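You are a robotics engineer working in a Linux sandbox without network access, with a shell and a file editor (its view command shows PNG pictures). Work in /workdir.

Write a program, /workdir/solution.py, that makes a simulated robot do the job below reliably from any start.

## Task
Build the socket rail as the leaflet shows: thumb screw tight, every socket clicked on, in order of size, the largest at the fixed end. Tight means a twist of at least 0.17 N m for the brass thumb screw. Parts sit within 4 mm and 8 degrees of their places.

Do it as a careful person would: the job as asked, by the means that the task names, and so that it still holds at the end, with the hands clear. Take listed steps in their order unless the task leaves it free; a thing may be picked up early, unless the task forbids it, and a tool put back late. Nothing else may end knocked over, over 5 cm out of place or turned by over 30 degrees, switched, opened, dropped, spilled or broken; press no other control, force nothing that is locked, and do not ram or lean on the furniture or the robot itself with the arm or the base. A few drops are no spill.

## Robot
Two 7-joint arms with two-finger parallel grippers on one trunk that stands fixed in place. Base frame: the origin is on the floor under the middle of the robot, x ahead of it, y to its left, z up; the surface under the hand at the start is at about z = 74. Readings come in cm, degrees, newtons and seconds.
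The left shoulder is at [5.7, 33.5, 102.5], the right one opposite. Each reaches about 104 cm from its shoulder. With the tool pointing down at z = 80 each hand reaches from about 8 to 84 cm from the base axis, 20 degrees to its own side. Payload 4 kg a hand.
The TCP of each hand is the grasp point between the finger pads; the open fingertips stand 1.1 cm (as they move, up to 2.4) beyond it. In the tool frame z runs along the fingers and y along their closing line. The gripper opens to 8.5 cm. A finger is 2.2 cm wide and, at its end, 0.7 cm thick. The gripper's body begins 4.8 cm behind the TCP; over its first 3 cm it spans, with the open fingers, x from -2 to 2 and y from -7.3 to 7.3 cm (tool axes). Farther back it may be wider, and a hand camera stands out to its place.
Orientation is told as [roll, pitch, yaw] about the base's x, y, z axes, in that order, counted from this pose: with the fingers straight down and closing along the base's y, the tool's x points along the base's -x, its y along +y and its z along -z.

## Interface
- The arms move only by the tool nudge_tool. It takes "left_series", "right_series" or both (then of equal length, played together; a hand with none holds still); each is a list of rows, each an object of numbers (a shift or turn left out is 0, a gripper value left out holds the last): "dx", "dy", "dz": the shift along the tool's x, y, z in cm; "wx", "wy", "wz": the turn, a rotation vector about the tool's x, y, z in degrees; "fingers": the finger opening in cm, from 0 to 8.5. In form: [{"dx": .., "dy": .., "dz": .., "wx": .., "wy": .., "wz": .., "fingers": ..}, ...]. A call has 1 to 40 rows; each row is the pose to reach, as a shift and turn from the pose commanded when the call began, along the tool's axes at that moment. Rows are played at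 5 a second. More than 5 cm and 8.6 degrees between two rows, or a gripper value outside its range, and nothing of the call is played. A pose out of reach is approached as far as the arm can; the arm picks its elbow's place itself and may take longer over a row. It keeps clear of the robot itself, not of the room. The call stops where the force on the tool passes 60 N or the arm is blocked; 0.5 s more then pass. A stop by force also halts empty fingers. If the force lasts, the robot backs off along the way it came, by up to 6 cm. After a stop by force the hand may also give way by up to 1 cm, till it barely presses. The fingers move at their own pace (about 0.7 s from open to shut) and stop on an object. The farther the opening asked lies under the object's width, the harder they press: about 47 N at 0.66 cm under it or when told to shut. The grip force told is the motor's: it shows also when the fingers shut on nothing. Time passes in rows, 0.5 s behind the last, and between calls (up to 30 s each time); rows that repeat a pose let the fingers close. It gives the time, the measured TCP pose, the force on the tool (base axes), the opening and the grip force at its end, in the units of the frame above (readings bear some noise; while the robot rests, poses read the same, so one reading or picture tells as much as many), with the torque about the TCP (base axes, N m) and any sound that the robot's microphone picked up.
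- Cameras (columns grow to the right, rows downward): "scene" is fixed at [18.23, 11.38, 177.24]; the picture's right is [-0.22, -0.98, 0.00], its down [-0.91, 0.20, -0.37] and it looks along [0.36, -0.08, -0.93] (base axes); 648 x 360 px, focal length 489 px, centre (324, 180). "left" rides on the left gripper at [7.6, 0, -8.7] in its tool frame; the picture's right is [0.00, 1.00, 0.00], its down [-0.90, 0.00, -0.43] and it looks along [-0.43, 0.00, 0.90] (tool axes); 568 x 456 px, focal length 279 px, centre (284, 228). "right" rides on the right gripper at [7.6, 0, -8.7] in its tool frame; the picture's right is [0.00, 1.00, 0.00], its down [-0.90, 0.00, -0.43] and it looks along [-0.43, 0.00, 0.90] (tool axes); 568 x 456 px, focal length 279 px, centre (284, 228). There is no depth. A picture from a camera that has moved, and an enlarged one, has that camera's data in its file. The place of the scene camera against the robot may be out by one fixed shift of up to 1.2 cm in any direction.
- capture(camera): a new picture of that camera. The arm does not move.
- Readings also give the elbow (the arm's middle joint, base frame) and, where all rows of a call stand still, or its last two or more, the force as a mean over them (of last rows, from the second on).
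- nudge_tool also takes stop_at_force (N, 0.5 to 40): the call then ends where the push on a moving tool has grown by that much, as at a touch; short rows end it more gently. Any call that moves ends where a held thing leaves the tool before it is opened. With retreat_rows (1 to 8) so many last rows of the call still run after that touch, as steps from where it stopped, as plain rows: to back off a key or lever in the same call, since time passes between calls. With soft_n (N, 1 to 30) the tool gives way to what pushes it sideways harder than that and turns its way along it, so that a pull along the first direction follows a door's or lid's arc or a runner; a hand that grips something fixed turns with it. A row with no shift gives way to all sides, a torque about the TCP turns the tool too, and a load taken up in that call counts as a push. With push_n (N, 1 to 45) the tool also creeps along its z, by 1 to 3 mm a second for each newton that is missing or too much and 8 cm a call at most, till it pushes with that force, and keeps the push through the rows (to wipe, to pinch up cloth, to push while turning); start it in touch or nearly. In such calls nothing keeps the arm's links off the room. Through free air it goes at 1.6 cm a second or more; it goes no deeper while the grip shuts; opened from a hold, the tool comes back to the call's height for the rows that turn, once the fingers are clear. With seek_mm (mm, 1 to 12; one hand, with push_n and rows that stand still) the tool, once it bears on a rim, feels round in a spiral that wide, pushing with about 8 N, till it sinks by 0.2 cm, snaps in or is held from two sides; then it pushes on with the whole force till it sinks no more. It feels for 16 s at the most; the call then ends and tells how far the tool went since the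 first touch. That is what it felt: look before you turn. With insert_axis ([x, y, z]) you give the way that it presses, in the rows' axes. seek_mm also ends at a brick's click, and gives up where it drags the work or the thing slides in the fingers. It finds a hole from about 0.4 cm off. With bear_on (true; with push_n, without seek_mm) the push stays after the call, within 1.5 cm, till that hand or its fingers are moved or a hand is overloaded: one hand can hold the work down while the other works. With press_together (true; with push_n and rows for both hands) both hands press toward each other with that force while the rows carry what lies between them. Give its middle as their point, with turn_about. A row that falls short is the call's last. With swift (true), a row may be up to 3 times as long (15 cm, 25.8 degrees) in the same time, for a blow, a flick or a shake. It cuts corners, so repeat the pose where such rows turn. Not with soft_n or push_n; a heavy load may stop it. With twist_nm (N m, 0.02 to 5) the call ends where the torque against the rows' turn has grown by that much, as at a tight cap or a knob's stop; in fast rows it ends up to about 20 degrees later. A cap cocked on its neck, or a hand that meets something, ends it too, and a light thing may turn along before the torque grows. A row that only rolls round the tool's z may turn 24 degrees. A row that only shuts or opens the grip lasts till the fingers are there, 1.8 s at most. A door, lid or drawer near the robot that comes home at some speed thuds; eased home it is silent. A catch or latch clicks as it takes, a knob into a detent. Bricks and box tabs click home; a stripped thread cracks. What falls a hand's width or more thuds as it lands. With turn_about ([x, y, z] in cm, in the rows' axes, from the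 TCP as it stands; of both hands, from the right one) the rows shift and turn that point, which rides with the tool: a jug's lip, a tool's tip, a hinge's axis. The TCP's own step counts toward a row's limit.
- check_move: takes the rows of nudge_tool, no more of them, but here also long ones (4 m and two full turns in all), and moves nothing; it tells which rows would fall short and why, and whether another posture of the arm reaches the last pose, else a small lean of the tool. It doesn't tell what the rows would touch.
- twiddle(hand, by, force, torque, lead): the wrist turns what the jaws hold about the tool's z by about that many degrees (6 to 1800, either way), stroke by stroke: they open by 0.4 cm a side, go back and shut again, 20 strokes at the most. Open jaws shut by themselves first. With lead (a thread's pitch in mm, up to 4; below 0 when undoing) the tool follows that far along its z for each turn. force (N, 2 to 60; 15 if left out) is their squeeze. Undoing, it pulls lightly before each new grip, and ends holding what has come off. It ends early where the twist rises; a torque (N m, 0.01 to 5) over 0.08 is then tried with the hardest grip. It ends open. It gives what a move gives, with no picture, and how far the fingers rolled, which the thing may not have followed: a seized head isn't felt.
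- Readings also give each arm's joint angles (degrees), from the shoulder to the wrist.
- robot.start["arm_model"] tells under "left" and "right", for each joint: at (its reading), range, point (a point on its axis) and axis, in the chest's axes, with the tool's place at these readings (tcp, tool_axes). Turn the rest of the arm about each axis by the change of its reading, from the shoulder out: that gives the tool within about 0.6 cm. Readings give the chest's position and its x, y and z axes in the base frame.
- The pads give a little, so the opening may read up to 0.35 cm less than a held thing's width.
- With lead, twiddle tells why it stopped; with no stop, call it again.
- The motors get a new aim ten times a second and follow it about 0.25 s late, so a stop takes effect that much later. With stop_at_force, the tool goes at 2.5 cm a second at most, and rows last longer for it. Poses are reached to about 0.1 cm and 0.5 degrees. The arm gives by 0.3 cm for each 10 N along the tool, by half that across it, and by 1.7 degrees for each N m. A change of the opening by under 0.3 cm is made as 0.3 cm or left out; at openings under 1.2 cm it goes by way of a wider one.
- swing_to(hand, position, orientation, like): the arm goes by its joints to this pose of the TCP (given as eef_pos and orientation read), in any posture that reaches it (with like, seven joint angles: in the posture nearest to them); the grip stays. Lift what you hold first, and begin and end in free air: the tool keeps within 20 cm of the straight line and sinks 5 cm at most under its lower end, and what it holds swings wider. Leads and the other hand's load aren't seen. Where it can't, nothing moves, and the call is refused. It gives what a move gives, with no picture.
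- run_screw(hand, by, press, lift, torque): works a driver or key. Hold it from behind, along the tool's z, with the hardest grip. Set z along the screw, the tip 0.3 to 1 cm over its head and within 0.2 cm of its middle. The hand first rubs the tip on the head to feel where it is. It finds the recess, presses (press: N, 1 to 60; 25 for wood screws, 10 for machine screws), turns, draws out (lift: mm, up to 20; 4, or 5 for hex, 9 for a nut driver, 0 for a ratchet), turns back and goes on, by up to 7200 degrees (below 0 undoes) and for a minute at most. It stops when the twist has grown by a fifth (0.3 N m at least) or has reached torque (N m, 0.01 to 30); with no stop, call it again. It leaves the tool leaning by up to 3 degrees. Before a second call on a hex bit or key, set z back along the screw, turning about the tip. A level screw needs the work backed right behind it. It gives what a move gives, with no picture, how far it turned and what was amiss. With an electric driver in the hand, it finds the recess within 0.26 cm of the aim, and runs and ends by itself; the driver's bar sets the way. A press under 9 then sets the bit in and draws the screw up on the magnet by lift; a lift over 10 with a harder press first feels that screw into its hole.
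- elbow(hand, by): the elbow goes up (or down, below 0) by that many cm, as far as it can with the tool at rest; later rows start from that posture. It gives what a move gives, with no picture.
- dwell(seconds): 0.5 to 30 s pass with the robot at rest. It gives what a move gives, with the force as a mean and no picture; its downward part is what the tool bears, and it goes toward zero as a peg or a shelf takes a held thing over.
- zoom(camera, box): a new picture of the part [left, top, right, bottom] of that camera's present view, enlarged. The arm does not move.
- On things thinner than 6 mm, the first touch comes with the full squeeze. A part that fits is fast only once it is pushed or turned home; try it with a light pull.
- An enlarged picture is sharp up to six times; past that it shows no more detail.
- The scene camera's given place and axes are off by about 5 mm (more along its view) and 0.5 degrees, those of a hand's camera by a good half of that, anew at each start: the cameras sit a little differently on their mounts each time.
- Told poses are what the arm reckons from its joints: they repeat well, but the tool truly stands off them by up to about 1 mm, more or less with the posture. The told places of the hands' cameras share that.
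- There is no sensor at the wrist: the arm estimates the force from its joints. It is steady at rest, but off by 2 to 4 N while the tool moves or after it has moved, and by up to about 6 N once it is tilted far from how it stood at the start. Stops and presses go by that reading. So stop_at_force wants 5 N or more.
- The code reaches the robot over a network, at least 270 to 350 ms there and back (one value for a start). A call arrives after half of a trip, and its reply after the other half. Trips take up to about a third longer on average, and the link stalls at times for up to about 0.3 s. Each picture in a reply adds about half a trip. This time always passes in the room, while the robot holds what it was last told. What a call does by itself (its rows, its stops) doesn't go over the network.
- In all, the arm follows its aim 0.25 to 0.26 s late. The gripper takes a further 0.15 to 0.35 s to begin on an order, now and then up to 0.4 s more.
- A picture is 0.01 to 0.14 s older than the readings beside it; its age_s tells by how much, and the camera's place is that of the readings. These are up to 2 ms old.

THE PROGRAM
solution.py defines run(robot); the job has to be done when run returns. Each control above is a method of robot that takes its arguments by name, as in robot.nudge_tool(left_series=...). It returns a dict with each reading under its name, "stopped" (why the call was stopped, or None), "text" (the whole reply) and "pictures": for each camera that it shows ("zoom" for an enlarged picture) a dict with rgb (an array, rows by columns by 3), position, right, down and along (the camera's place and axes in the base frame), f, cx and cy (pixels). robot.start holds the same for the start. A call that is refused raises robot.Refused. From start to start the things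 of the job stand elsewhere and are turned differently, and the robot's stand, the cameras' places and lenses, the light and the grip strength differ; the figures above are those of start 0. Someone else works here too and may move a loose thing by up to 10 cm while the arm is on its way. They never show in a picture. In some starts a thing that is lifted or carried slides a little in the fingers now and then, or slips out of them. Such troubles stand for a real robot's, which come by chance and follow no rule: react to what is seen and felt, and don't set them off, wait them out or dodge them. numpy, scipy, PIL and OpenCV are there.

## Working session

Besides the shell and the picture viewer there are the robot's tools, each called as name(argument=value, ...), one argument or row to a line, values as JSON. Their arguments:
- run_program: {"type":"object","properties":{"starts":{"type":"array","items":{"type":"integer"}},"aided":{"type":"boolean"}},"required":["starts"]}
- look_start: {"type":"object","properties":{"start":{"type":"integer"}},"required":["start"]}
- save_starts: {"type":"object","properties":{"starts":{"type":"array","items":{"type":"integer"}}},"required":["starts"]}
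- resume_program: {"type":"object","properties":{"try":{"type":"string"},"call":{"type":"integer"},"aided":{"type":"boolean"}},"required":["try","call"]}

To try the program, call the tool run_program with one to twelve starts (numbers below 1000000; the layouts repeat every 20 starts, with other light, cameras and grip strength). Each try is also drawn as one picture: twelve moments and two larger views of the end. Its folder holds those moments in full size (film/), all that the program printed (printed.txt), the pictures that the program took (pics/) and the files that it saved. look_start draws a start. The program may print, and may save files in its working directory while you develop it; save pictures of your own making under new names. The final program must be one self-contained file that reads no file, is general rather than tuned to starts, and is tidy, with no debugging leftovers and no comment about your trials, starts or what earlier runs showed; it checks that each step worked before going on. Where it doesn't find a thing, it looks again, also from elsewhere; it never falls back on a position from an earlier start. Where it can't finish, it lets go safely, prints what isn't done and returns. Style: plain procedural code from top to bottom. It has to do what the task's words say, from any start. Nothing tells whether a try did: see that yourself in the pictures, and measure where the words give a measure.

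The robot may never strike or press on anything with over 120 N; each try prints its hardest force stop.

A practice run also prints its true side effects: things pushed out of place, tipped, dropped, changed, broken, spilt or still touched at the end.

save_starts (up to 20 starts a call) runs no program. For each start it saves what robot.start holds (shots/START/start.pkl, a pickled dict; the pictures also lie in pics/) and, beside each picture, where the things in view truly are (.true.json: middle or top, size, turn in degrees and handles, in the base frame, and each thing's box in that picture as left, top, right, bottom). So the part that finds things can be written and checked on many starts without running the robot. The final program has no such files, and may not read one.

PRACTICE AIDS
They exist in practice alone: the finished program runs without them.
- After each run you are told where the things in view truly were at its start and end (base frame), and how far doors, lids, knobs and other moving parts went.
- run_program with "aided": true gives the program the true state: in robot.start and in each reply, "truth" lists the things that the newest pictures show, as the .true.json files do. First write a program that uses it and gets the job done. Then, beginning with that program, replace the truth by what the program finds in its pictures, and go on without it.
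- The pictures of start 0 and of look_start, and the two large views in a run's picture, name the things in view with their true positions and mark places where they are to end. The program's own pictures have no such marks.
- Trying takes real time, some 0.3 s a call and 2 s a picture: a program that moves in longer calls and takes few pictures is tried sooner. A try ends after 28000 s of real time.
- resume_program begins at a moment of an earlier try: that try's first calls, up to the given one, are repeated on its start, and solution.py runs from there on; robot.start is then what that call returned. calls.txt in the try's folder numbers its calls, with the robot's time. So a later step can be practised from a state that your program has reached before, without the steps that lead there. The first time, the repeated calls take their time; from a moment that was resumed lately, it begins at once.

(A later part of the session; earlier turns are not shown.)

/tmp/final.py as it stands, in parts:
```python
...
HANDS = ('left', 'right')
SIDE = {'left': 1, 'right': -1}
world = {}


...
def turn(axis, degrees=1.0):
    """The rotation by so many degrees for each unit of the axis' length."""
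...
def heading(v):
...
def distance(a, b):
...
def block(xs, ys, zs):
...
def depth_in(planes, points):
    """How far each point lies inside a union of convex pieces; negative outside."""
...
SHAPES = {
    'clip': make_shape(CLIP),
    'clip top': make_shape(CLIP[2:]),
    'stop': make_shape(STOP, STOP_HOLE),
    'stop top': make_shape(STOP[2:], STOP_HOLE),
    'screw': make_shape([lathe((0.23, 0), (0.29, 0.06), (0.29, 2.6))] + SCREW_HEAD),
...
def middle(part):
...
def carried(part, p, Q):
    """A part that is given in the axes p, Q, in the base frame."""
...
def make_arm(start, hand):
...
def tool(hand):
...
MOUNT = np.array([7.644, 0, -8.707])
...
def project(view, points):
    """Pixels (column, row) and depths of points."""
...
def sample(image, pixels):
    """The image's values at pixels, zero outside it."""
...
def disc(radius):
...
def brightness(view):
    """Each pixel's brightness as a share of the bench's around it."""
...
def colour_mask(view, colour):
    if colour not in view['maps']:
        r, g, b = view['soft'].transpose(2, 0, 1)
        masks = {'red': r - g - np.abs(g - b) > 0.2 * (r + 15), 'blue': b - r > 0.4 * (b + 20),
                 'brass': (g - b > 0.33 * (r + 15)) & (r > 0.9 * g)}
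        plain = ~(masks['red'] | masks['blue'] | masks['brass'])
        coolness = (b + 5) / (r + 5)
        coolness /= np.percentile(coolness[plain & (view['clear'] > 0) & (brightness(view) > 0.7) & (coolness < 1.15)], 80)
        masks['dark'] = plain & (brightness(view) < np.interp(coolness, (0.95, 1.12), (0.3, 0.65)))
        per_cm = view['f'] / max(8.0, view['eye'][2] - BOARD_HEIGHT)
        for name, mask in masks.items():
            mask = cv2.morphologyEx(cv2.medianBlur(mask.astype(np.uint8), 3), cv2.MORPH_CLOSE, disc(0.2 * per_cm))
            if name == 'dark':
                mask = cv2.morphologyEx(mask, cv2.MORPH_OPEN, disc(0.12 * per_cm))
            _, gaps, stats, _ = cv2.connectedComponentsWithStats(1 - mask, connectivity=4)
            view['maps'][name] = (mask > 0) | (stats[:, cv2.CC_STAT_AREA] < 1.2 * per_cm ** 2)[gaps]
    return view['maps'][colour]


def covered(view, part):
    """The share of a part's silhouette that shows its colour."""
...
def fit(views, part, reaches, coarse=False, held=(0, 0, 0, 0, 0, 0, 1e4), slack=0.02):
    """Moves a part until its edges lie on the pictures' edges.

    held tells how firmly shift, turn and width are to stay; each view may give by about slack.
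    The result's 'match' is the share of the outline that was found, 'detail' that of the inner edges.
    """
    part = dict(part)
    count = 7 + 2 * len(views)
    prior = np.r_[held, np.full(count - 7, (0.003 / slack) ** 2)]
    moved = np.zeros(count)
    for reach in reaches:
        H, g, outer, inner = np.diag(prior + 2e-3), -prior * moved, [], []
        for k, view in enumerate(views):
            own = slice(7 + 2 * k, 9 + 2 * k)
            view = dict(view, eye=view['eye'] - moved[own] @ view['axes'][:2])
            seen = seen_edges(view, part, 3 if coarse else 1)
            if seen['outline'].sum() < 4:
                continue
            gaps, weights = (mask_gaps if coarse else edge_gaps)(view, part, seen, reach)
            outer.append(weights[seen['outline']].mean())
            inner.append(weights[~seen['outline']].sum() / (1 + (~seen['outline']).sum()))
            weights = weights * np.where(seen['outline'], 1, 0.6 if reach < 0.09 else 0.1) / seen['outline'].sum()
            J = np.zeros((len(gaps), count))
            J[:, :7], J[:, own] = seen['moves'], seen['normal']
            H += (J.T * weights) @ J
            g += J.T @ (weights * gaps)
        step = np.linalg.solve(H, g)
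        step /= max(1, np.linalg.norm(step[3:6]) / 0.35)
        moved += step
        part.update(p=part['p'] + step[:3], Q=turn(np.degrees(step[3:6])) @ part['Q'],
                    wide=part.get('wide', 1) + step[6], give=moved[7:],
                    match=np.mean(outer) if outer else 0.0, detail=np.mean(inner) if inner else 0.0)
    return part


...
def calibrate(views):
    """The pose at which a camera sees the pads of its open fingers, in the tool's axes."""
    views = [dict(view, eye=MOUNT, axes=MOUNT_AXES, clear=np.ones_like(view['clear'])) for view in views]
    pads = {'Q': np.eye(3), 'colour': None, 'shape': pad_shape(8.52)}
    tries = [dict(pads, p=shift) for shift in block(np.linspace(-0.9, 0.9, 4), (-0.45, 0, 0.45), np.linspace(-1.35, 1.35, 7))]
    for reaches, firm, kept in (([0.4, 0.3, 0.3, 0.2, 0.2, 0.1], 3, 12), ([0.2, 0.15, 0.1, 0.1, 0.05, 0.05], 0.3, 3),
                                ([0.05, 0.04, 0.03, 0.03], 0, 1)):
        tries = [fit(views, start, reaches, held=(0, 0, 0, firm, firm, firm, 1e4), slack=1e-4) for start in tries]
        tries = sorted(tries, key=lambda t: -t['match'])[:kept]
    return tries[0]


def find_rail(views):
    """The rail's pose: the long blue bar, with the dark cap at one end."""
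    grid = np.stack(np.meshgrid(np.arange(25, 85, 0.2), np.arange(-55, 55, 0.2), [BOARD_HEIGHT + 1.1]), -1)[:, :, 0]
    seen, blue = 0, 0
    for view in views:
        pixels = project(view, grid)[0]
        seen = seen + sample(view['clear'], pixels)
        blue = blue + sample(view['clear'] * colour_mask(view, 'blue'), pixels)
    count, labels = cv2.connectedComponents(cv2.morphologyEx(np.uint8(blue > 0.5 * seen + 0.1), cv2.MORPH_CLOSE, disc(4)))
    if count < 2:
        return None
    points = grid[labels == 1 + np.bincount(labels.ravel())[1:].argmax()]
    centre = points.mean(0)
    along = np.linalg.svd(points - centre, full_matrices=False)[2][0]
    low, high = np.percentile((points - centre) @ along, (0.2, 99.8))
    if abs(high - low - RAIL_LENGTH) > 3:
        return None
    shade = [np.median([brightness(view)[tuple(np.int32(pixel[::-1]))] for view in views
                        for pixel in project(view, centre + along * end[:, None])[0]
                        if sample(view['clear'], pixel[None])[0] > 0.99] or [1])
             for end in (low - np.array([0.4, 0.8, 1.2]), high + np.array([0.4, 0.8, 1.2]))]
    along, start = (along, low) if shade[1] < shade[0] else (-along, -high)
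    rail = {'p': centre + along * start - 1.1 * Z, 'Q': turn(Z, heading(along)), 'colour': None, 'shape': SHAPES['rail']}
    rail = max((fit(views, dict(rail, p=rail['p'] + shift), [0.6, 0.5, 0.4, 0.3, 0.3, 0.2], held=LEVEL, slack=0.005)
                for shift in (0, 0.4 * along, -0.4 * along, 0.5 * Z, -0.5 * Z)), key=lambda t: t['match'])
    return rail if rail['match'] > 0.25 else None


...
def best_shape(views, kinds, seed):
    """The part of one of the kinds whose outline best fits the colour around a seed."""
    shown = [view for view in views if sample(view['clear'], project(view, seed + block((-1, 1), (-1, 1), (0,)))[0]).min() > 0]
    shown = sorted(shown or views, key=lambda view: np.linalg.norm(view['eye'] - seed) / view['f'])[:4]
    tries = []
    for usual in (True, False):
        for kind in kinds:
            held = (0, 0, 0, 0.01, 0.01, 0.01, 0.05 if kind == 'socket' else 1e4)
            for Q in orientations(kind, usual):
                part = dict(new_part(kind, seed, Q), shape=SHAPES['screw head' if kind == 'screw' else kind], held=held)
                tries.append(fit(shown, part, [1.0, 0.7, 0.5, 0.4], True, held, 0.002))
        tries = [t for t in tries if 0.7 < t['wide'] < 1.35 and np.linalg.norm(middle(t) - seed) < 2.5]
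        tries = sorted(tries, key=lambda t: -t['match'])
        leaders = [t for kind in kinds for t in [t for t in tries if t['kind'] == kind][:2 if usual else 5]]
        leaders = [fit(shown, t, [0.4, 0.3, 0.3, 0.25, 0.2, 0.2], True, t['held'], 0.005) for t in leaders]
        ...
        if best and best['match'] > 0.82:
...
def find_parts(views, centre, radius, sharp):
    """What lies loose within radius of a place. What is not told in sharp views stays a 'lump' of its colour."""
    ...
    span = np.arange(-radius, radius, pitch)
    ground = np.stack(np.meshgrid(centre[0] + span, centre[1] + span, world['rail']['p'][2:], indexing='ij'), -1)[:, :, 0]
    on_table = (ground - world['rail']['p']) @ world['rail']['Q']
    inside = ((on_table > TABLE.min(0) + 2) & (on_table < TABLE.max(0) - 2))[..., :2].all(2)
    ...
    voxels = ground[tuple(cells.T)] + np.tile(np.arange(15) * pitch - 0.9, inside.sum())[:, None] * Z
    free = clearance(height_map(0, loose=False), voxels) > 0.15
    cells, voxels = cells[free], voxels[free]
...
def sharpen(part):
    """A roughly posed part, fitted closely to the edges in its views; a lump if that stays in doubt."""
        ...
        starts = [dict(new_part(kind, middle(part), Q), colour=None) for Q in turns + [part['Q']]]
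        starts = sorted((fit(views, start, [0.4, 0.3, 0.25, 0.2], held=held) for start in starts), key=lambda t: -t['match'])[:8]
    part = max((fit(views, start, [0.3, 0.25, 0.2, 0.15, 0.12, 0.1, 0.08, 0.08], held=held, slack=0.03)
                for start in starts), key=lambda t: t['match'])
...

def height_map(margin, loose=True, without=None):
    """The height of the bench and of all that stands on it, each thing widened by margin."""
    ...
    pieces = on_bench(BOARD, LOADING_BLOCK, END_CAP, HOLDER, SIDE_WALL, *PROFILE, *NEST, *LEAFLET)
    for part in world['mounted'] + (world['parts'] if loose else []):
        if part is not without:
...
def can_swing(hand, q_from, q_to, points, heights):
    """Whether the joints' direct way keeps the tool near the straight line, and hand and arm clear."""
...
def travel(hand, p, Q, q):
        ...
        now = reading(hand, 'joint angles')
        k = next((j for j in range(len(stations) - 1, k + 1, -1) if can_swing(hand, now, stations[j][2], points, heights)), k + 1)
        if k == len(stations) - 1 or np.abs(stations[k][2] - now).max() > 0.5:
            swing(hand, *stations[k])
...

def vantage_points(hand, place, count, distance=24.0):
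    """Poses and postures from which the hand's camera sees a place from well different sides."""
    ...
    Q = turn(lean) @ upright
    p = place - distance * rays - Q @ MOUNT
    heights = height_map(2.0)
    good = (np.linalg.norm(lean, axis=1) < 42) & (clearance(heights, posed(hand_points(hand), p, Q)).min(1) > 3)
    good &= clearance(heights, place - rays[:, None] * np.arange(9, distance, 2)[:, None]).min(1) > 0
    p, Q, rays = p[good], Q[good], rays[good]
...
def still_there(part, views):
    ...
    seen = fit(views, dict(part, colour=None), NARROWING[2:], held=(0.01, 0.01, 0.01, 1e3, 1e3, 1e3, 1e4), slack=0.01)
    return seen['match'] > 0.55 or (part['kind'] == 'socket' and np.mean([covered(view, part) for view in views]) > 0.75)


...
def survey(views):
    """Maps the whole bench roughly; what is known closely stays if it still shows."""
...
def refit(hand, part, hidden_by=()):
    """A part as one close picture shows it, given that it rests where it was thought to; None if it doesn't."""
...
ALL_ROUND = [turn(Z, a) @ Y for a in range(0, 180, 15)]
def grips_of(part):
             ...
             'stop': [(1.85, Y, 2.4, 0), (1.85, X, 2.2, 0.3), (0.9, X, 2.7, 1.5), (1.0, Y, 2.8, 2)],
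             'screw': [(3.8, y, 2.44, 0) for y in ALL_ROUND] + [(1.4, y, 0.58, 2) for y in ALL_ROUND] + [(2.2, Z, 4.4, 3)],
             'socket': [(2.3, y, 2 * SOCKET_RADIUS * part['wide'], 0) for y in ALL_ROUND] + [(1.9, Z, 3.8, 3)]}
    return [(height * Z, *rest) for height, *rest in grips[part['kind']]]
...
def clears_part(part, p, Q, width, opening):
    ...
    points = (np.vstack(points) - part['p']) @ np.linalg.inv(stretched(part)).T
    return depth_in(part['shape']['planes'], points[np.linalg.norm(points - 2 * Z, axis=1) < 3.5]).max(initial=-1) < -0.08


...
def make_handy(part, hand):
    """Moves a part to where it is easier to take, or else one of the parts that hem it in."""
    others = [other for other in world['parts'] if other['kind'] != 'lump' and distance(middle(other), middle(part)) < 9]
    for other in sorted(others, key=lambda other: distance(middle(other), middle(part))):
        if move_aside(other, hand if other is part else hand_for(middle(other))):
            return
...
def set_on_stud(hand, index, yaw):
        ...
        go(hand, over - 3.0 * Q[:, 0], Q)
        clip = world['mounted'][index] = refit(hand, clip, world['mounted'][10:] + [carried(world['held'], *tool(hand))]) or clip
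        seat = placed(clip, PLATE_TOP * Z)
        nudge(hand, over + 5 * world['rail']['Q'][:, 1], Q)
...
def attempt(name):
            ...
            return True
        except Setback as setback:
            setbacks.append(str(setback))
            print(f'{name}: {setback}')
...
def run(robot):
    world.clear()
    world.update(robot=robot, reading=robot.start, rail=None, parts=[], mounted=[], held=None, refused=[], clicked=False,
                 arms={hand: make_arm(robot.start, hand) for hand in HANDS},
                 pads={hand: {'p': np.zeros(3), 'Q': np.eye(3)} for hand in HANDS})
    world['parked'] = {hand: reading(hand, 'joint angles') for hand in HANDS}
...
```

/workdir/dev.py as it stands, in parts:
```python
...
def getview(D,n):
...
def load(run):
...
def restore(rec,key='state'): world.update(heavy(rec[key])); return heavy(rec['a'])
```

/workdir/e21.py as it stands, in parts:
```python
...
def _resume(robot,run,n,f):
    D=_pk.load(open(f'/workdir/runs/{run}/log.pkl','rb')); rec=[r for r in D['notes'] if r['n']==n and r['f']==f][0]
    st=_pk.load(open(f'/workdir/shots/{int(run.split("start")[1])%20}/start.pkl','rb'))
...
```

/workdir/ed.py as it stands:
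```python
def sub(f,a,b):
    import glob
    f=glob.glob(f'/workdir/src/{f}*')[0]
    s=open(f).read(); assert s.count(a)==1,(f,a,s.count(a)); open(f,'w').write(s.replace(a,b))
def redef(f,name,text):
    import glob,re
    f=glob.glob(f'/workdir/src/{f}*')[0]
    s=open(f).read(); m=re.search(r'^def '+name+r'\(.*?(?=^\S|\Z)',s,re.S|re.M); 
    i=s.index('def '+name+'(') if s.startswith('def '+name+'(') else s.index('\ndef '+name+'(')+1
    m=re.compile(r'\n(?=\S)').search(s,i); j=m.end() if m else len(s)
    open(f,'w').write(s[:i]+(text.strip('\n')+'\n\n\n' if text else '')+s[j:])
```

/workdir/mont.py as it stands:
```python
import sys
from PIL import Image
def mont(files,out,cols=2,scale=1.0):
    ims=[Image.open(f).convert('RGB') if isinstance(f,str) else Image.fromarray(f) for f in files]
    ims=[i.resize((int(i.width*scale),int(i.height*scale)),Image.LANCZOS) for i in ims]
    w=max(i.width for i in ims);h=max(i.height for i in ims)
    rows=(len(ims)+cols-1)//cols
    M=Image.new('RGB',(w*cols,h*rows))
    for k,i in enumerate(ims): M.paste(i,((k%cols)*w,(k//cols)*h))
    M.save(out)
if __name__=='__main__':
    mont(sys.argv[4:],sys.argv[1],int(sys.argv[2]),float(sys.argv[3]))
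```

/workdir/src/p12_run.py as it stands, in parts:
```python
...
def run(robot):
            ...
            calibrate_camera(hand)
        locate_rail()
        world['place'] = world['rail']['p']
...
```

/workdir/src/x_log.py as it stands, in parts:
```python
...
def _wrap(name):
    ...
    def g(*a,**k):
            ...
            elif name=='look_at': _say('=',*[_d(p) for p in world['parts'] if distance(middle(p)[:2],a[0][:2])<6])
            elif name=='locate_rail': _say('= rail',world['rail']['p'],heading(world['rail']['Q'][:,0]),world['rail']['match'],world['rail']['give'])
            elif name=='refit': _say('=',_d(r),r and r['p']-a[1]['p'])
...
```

```bash
cd /workdir; cat > /tmp/tidy.py <<'E'
import sys; sys.path.insert(0,'/workdir')
from ed import *
sub('p04',"""        coolness /= np.percentile(coolness[plain & (view['clear'] > 0) & (brightness(view) > 0.7) & (coolness < 1.15)], 80)
""","""        bench = plain & (view['clear'] > 0) & (brightness(view) > 0.7) & (coolness < 1.15)
        coolness /= np.percentile(coolness[bench], 80) if bench.any() else 1
""")
sub('p05',"""    The result's 'match' is the share of the outline that was found, 'detail' that of the inner edges.
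""","""    The result's 'match' is the share of the outline that was found.
""")
sub('p05',"H, g, outer, inner = np.diag(prior + 2e-3), -prior * moved, [], []","H, g, matches = np.diag(prior + 2e-3), -prior * moved, []")
sub('p05',"""            outer.append(weights[seen['outline']].mean())
            inner.append(weights[~seen['outline']].sum() / (1 + (~seen['outline']).sum()))
""","""            matches.append(weights[seen['outline']].mean())
""")
sub('p05',"""                    wide=part.get('wide', 1) + step[6], give=moved[7:],
                    match=np.mean(outer) if outer else 0.0, detail=np.mean(inner) if inner else 0.0)
""","""                    wide=part.get('wide', 1) + step[6], match=np.mean(matches) if matches else 0.0)
""")
sub('p06',"""    tries = [dict(pads, p=shift) for shift in block(np.linspace(-0.9, 0.9, 4), (-0.45, 0, 0.45), np.linspace(-1.35, 1.35, 7))]
""","""    shifts = block(np.linspace(-0.9, 0.9, 4), (-0.45, 0, 0.45), np.linspace(-1.35, 1.35, 7))
    tries = [dict(pads, p=shift) for shift in shifts]
""")
sub('p06',"""    count, labels = cv2.connectedComponents(cv2.morphologyEx(np.uint8(blue > 0.5 * seen + 0.1), cv2.MORPH_CLOSE, disc(4)))
""","""    blue = cv2.morphologyEx(np.uint8(blue > 0.5 * seen + 0.1), cv2.MORPH_CLOSE, disc(4))
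    count, labels = cv2.connectedComponents(blue)
""")
sub('p06',"""    rail = {'p': centre + along * start - 1.1 * Z, 'Q': turn(Z, heading(along)), 'colour': None, 'shape': SHAPES['rail']}
""","""    rail = dict(p=centre + along * start - 1.1 * Z, Q=turn(Z, heading(along)), colour=None, shape=SHAPES['rail'])
""")
sub('p06',"""    shown = [view for view in views if sample(view['clear'], project(view, seed + block((-1, 1), (-1, 1), (0,)))[0]).min() > 0]
""","""    square = seed + block((-1, 1), (-1, 1), (0,))
    shown = [view for view in views if sample(view['clear'], project(view, square)[0]).min() > 0]
""")
sub('p06',"""    ground = np.stack(np.meshgrid(centre[0] + span, centre[1] + span, world['rail']['p'][2:], indexing='ij'), -1)[:, :, 0]
""","""    ground = block(centre[0] + span, centre[1] + span, world['rail']['p'][2:]).reshape(len(span), len(span), 3)
""")
sub('p06',"""        starts = sorted((fit(views, start, [0.4, 0.3, 0.25, 0.2], held=held) for start in starts), key=lambda t: -t['match'])[:8]
""","""        starts = [fit(views, start, [0.4, 0.3, 0.25, 0.2], held=held) for start in starts]
        starts = sorted(starts, key=lambda t: -t['match'])[:8]
""")
sub('p07',"""        k = next((j for j in range(len(stations) - 1, k + 1, -1) if can_swing(hand, now, stations[j][2], points, heights)), k + 1)
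""","""        farthest_first = range(len(stations) - 1, k + 1, -1)
        k = next((j for j in farthest_first if can_swing(hand, now, stations[j][2], points, heights)), k + 1)
""")
sub('p07',"def height_map(margin, loose=True, without=None):","def height_map(margin, with_loose=True, without=None):")
sub('p07',"(world['parts'] if loose else [])","(world['parts'] if with_loose else [])")
sub('p06',"height_map(0, loose=False)","height_map(0, with_loose=False)")
sub('p07',"def vantage_points(hand, place, count, distance=24.0):","def vantage_points(hand, place, count, away=24.0):")
sub('p07',"p = place - distance * rays - Q @ MOUNT","p = place - away * rays - Q @ MOUNT")
sub('p07',"np.arange(9, distance, 2)","np.arange(9, away, 2)")
sub('p08',"""    return seen['match'] > 0.55 or (part['kind'] == 'socket' and np.mean([covered(view, part) for view in views]) > 0.75)
""","""    dark_there = part['kind'] == 'socket' and np.mean([covered(view, part) for view in views]) > 0.75
    return seen['match'] > 0.55 or dark_there
""")
sub('p09',"""             'screw': [(3.8, y, 2.44, 0) for y in ALL_ROUND] + [(1.4, y, 0.58, 2) for y in ALL_ROUND] + [(2.2, Z, 4.4, 3)],
""","""             'screw': ([(3.8, y, 2.44, 0) for y in ALL_ROUND] + [(1.4, y, 0.58, 2) for y in ALL_ROUND]
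                       + [(2.2, Z, 4.4, 3)]),
""")
sub('p09',"""    return depth_in(part['shape']['planes'], points[np.linalg.norm(points - 2 * Z, axis=1) < 3.5]).max(initial=-1) < -0.08
""","""    near = points[np.linalg.norm(points - 2 * Z, axis=1) < 3.5]
    return depth_in(part['shape']['planes'], near).max(initial=-1) < -0.08
""")
sub('p10',"""    others = [other for other in world['parts'] if other['kind'] != 'lump' and distance(middle(other), middle(part)) < 9]
""","""    others = [other for other in world['parts']
              if other['kind'] != 'lump' and distance(middle(other), middle(part)) < 9]
""")
sub('p11',"""        clip = world['mounted'][index] = refit(hand, clip, world['mounted'][10:] + [carried(world['held'], *tool(hand))]) or clip
""","""        in_the_way = world['mounted'][10:] + [carried(world['held'], *tool(hand))]
        clip = world['mounted'][index] = refit(hand, clip, in_the_way) or clip
""")
sub('p12',"""    world.update(robot=robot, reading=robot.start, rail=None, parts=[], mounted=[], held=None, refused=[], clicked=False,
                 arms={hand: make_arm(robot.start, hand) for hand in HANDS},
""","""    world.update(robot=robot, reading=robot.start, rail=None, parts=[], mounted=[], held=None, refused=[],
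                 clicked=False, arms={hand: make_arm(robot.start, hand) for hand in HANDS},
""")
sub('p12',"""        except Setback as setback:
            setbacks.append""","""        except (Setback, ValueError) as setback:
            setbacks.append""")
sub('p12',"""    except Setback as setback:
        print(setback)""","""    except (Setback, ValueError) as setback:
        print(setback)""")
sub('p01',"""world = {}
""","""
# What is known: the robot and its last reading, the arms' models and the cameras' calibration ('pads'),
# the rail's pose, the loose 'parts', the 'mounted' ones, the 'held' one and the 'place' last worked at.
world = {}
""")
sub('x_log',",world['rail']['give'])",")")
E
python3 /tmp/tidy.py; cat src/p[0-9]*.py > /tmp/final.py; awk 'length>120' /tmp/final.py; tail -c 200 /tmp/final.py | cat -A | tail -5; cat dev.py; cat e21.py; cat t30.py | head -40
```

```text
and)$
    except (Setback, ValueError) as setback:$
        print(setback)$
    left = STEPS[len(world['mounted']):]$
    print('Not mounted: ' + ', '.join(left) if left else 'The socket rail is built.')$
import pickle,glob,json,time,os,sys
for f in sorted(glob.glob('/workdir/src/p[0-9]*.py')): exec(compile(open(f).read(),f,'exec'))
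from mont import mont
np.set_printoptions(precision=2,suppress=True,linewidth=170)
def overlay(v,parts,k=1,gam=.7,wire=()):
    im=cv2.resize((255*(v['rgb']/255.)**gam).astype('uint8'),None,fx=k,fy=k,interpolation=cv2.INTER_CUBIC)
    for pt in (parts if isinstance(parts,list) else [parts]):
        s=seen_edges(v,pt)
        for u,o in zip(s['pixels'],s['outline']): cv2.circle(im,tuple(np.round(((u+.5)*k-.5)*8).astype(int)),6,(0,255,0) if o else (0,200,255),-1,cv2.LINE_AA,3)
    for pc in wire:
        m=cv2.resize(silhouette(v,[pc]).astype('uint8'),None,fx=k,fy=k,interpolation=0); cv2.drawContours(im,cv2.findContours(m,cv2.RETR_LIST,1)[0],-1,(255,0,255),1)
    return im
def truth_of(s):
    T={}
    for f in glob.glob(f'/workdir/shots/{s%20}/pics/*.true.json'):
        for t in json.load(open(f))['things']: T[tuple(t['centre'])]=t
    return list(T.values())
class FakeRobot:
    Refused=RuntimeError
def fake(s):
    R=FakeRobot(); R.start=pickle.load(open(f'/workdir/shots/{s%20}/start.pkl','rb'))
    world.clear(); world.update(robot=R,reading=R.start,arms={h:make_arm(R.start,h) for h in HANDS},pads={h:dict(p=np.zeros(3),Q=np.eye(3)) for h in HANDS},parts=[],mounted=[],held=None,rail=None,refused=[],clicked=False); world['parked']={h:reading(h,'joint angles') for h in HANDS}
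def lview(l):
    world['reading']=l['r']; return make_view(l['hand'],l['pic'])
def maskim(v):
    im=(v['rgb']*.6).astype('uint8')
    for c,col in (('red',(255,0,0)),('blue',(0,80,255)),('brass',(255,255,0)),('dark',(0,255,0))):
        m=colour_mask(v,c); im[m]=im[m]//2+np.array(col,'uint8')//2
    im[v['clear']==0]=v['rgb'][v['clear']==0]//2+np.array([60,0,90],'uint8')
    return im
def desc(p): return f"{p['kind']:6s} {middle(p)} tilt {tilt_of(p):4.0f} d {2.8*p.get('wide',1):.2f} m {p.get('match',0):.2f} {p.get('detail',0):.2f} {'' if p.get('legible',True) else 'ILLEGIBLE'}"
def compare(s,parts,verbose=True):
    T=truth_of(s); out=[]
    for p in parts:
        t=min(T,key=lambda t:np.linalg.norm(middle(p)-t['centre'])); d=np.linalg.norm(middle(p)-t['centre'])
        bad=p['kind']=='lump' or (d<2 and (p['kind'] not in t['name'] or d>.5 or abs(t['tilt']-tilt_of(p))>15)) or p.get('match',0)<.65
        if verbose or bad: print('  ','BAD' if bad else '   ',desc(p),*(('|',t['name'][:12],round(d,2),t['tilt']) if d<2 else ()))
    print('  counts',{k:sum(p['kind']==k for p in parts) for k in list(COLOURS)+['lump']})
def loadlog(run):
    D=pickle.load(open(f'/workdir/runs/{run}/log.pkl','rb')); s=int(run.split('start')[1]); fake(s)
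    for n in D['notes']:
        if n[0]=='rail': world['rail']=dict(p=n[1],Q=n[2],shape=SHAPES['rail'],colour=None)
    return D,s
def getview(D,n):
    l=D['views'][n]; world['reading']=l['r']; world['pads'][l['hand']]=l['pads']
    return make_view(l['hand'],dict(l['pic'],rgb=np.ascontiguousarray(cv2.imdecode(l['pic']['rgb'],1)[...,::-1])))
def heavy(p):
    if isinstance(p,dict):
        p={k:heavy(v) for k,v in p.items()}
        if p.get('shape_name'): p['shape']=SHAPES[p['shape_name']]
        return p
    return [heavy(x) for x in p] if isinstance(p,list) else p
def load(run):
    D=pickle.load(open(f'/workdir/runs/{run}/log.pkl','rb')); fake(int(run.split('start')[1])); return D
def restore(rec,key='state'): world.update(heavy(rec[key])); return heavy(rec['a'])

def _heavy(p):
    if isinstance(p,dict):
        p={k:_heavy(v) for k,v in p.items()}
        if p.get('shape_name'): p['shape']=SHAPES[p['shape_name']]
        return p
    return [_heavy(x) for x in p] if isinstance(p,list) else p
def _resume(robot,run,n,f):
    D=_pk.load(open(f'/workdir/runs/{run}/log.pkl','rb')); rec=[r for r in D['notes'] if r['n']==n and r['f']==f][0]
    st=_pk.load(open(f'/workdir/shots/{int(run.split("start")[1])%20}/start.pkl','rb'))
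    now=robot.start
    world.clear(); world.update(_heavy(rec['state'])); world.update(robot=robot,reading=now,refused=[],clicked=False,arms={h:make_arm(now if 'arm_model' in now else st,h) for h in HANDS})
    if 'left' not in now.get('pictures',{}) or 'right' not in now['pictures']: now['pictures']={h:robot.capture(camera=h)['pictures'][h] for h in HANDS}
    return _heavy(rec['a'])
def _run(robot):
    global press
    hand,socket,yaw=_resume(robot,'016_start46',940,'press_rim'); socket=loose(socket['name'])[0]
    press_rim(hand,socket,yaw); confirm(hand,socket)
    real=press; N=[0]
    def weak(hand,force,wiggle):
        N[0]+=1
        if N[0]>10: real(hand,force,wiggle)
        elif N[0]==1: real(hand,14,wiggle)
    press=weak
    print(attempt('socket 10')); make_safe()
    print('\n'.join(l[:130] for l in _TXT if 'push_n' in l or '!!' in l or '>' in l[:4]))
exec(open('dev.py').read())
def cover(view,part):
    inside = silhouette(view, pieces_of(part)) & (view['clear'] > 0)
    return colour_mask(view, part['colour'])[inside].mean() if inside.any() else 0
ims=[]
for run in sys.argv[1:]:
    D=load(run); n=0; out=[]; neg=[]
    for r in D['notes']:
        if r['f']=='confirm' and r['a'][1]['kind']=='socket':
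            a=restore(r); v=getview(D,r['v0']); pt=dict(a[1],p=a[2])
            out.append('%.2f'%cover(v,pt))
            if 'e' in r and n<1: n+=1; ims.append(np.hstack([overlay(v,pt,1,.5),maskim(v)]))
        if r['f']=='refit' and len(r['a'])>2:
            a=restore(r); v=getview(D,r['v0']); pt=a[1]
            so=new_part('socket',placed(pt,3.1*Z),np.eye(3),world['held']['wide'])
            v['clear'] *= ~silhouette(v, [piece for other in a[2] for piece in pieces_of(other)], 0.1)
            neg.append('%.2f'%cover(v,so))
    print(run,*out,'| absent',*neg)
cv2.imwrite('o.png',cv2.resize(np.vstack(ims),None,fx=.8,fy=.8,interpolation=cv2.INTER_AREA)[...,::-1])
```

```bash
cd /workdir; cat > t35.py <<'E'
import sys,glob
src=sys.argv[1]
d=open('dev.py').read().replace('/workdir/src/',src)
exec(d)
D=load('016_start47'); n=0
for r in D['notes']:
    if r['f']=='locate_rail':
        restore(r); views=[getview(D,k) for k in range(r['v0'],r['v0']+8)]
        world['rail']=find_rail(views); print(world['rail']['p'],world['rail']['match']); t=time.time(); survey(views); print(len(world['parts']),np.sum([p['p'] for p in world['parts']],0))
    if r['f']=='look_at' and n<3:
        n+=1; a=restore(r); views=[getview(D,k) for k in range(r['v0'],r['v1'])]
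        print([(p['name'],middle(p).round(3).tolist()) for p in [p if p['kind']=='lump' else sharpen(p) for p in find_parts(views,a[0],7,True)]])
E
python3 t35.py /workdir/bak/src_e/ > /tmp/a.txt & python3 t35.py /workdir/src/ > /tmp/b.txt; wait; cat /tmp/b.txt; cmp /tmp/a.txt /tmp/b.txt && echo same
```

```text
[ 59.17 -17.4   75.28] 0.7462532050609949
22 [1551.64 -143.18 1691.7 ]
[('screw', [53.06, -38.818, 76.533])]
[('stop', [47.783, -26.333, 75.433])]
[('clip', [65.583, -30.841, 76.469])]
same
```

```bash
cd /workdir; cat src/p[0-9]*.py > solution.py; python3 -c "import solution; print('ok')"; wc -l solution.py; grep -n "open(\|pickle\|truth\|trial" solution.py; mkdir -p bak/src_f; cp src/*.py bak/src_f/; cp solution.py bak/final_f.py; rm -rf __pycache__
```

```text
ok
1702 solution.py
```

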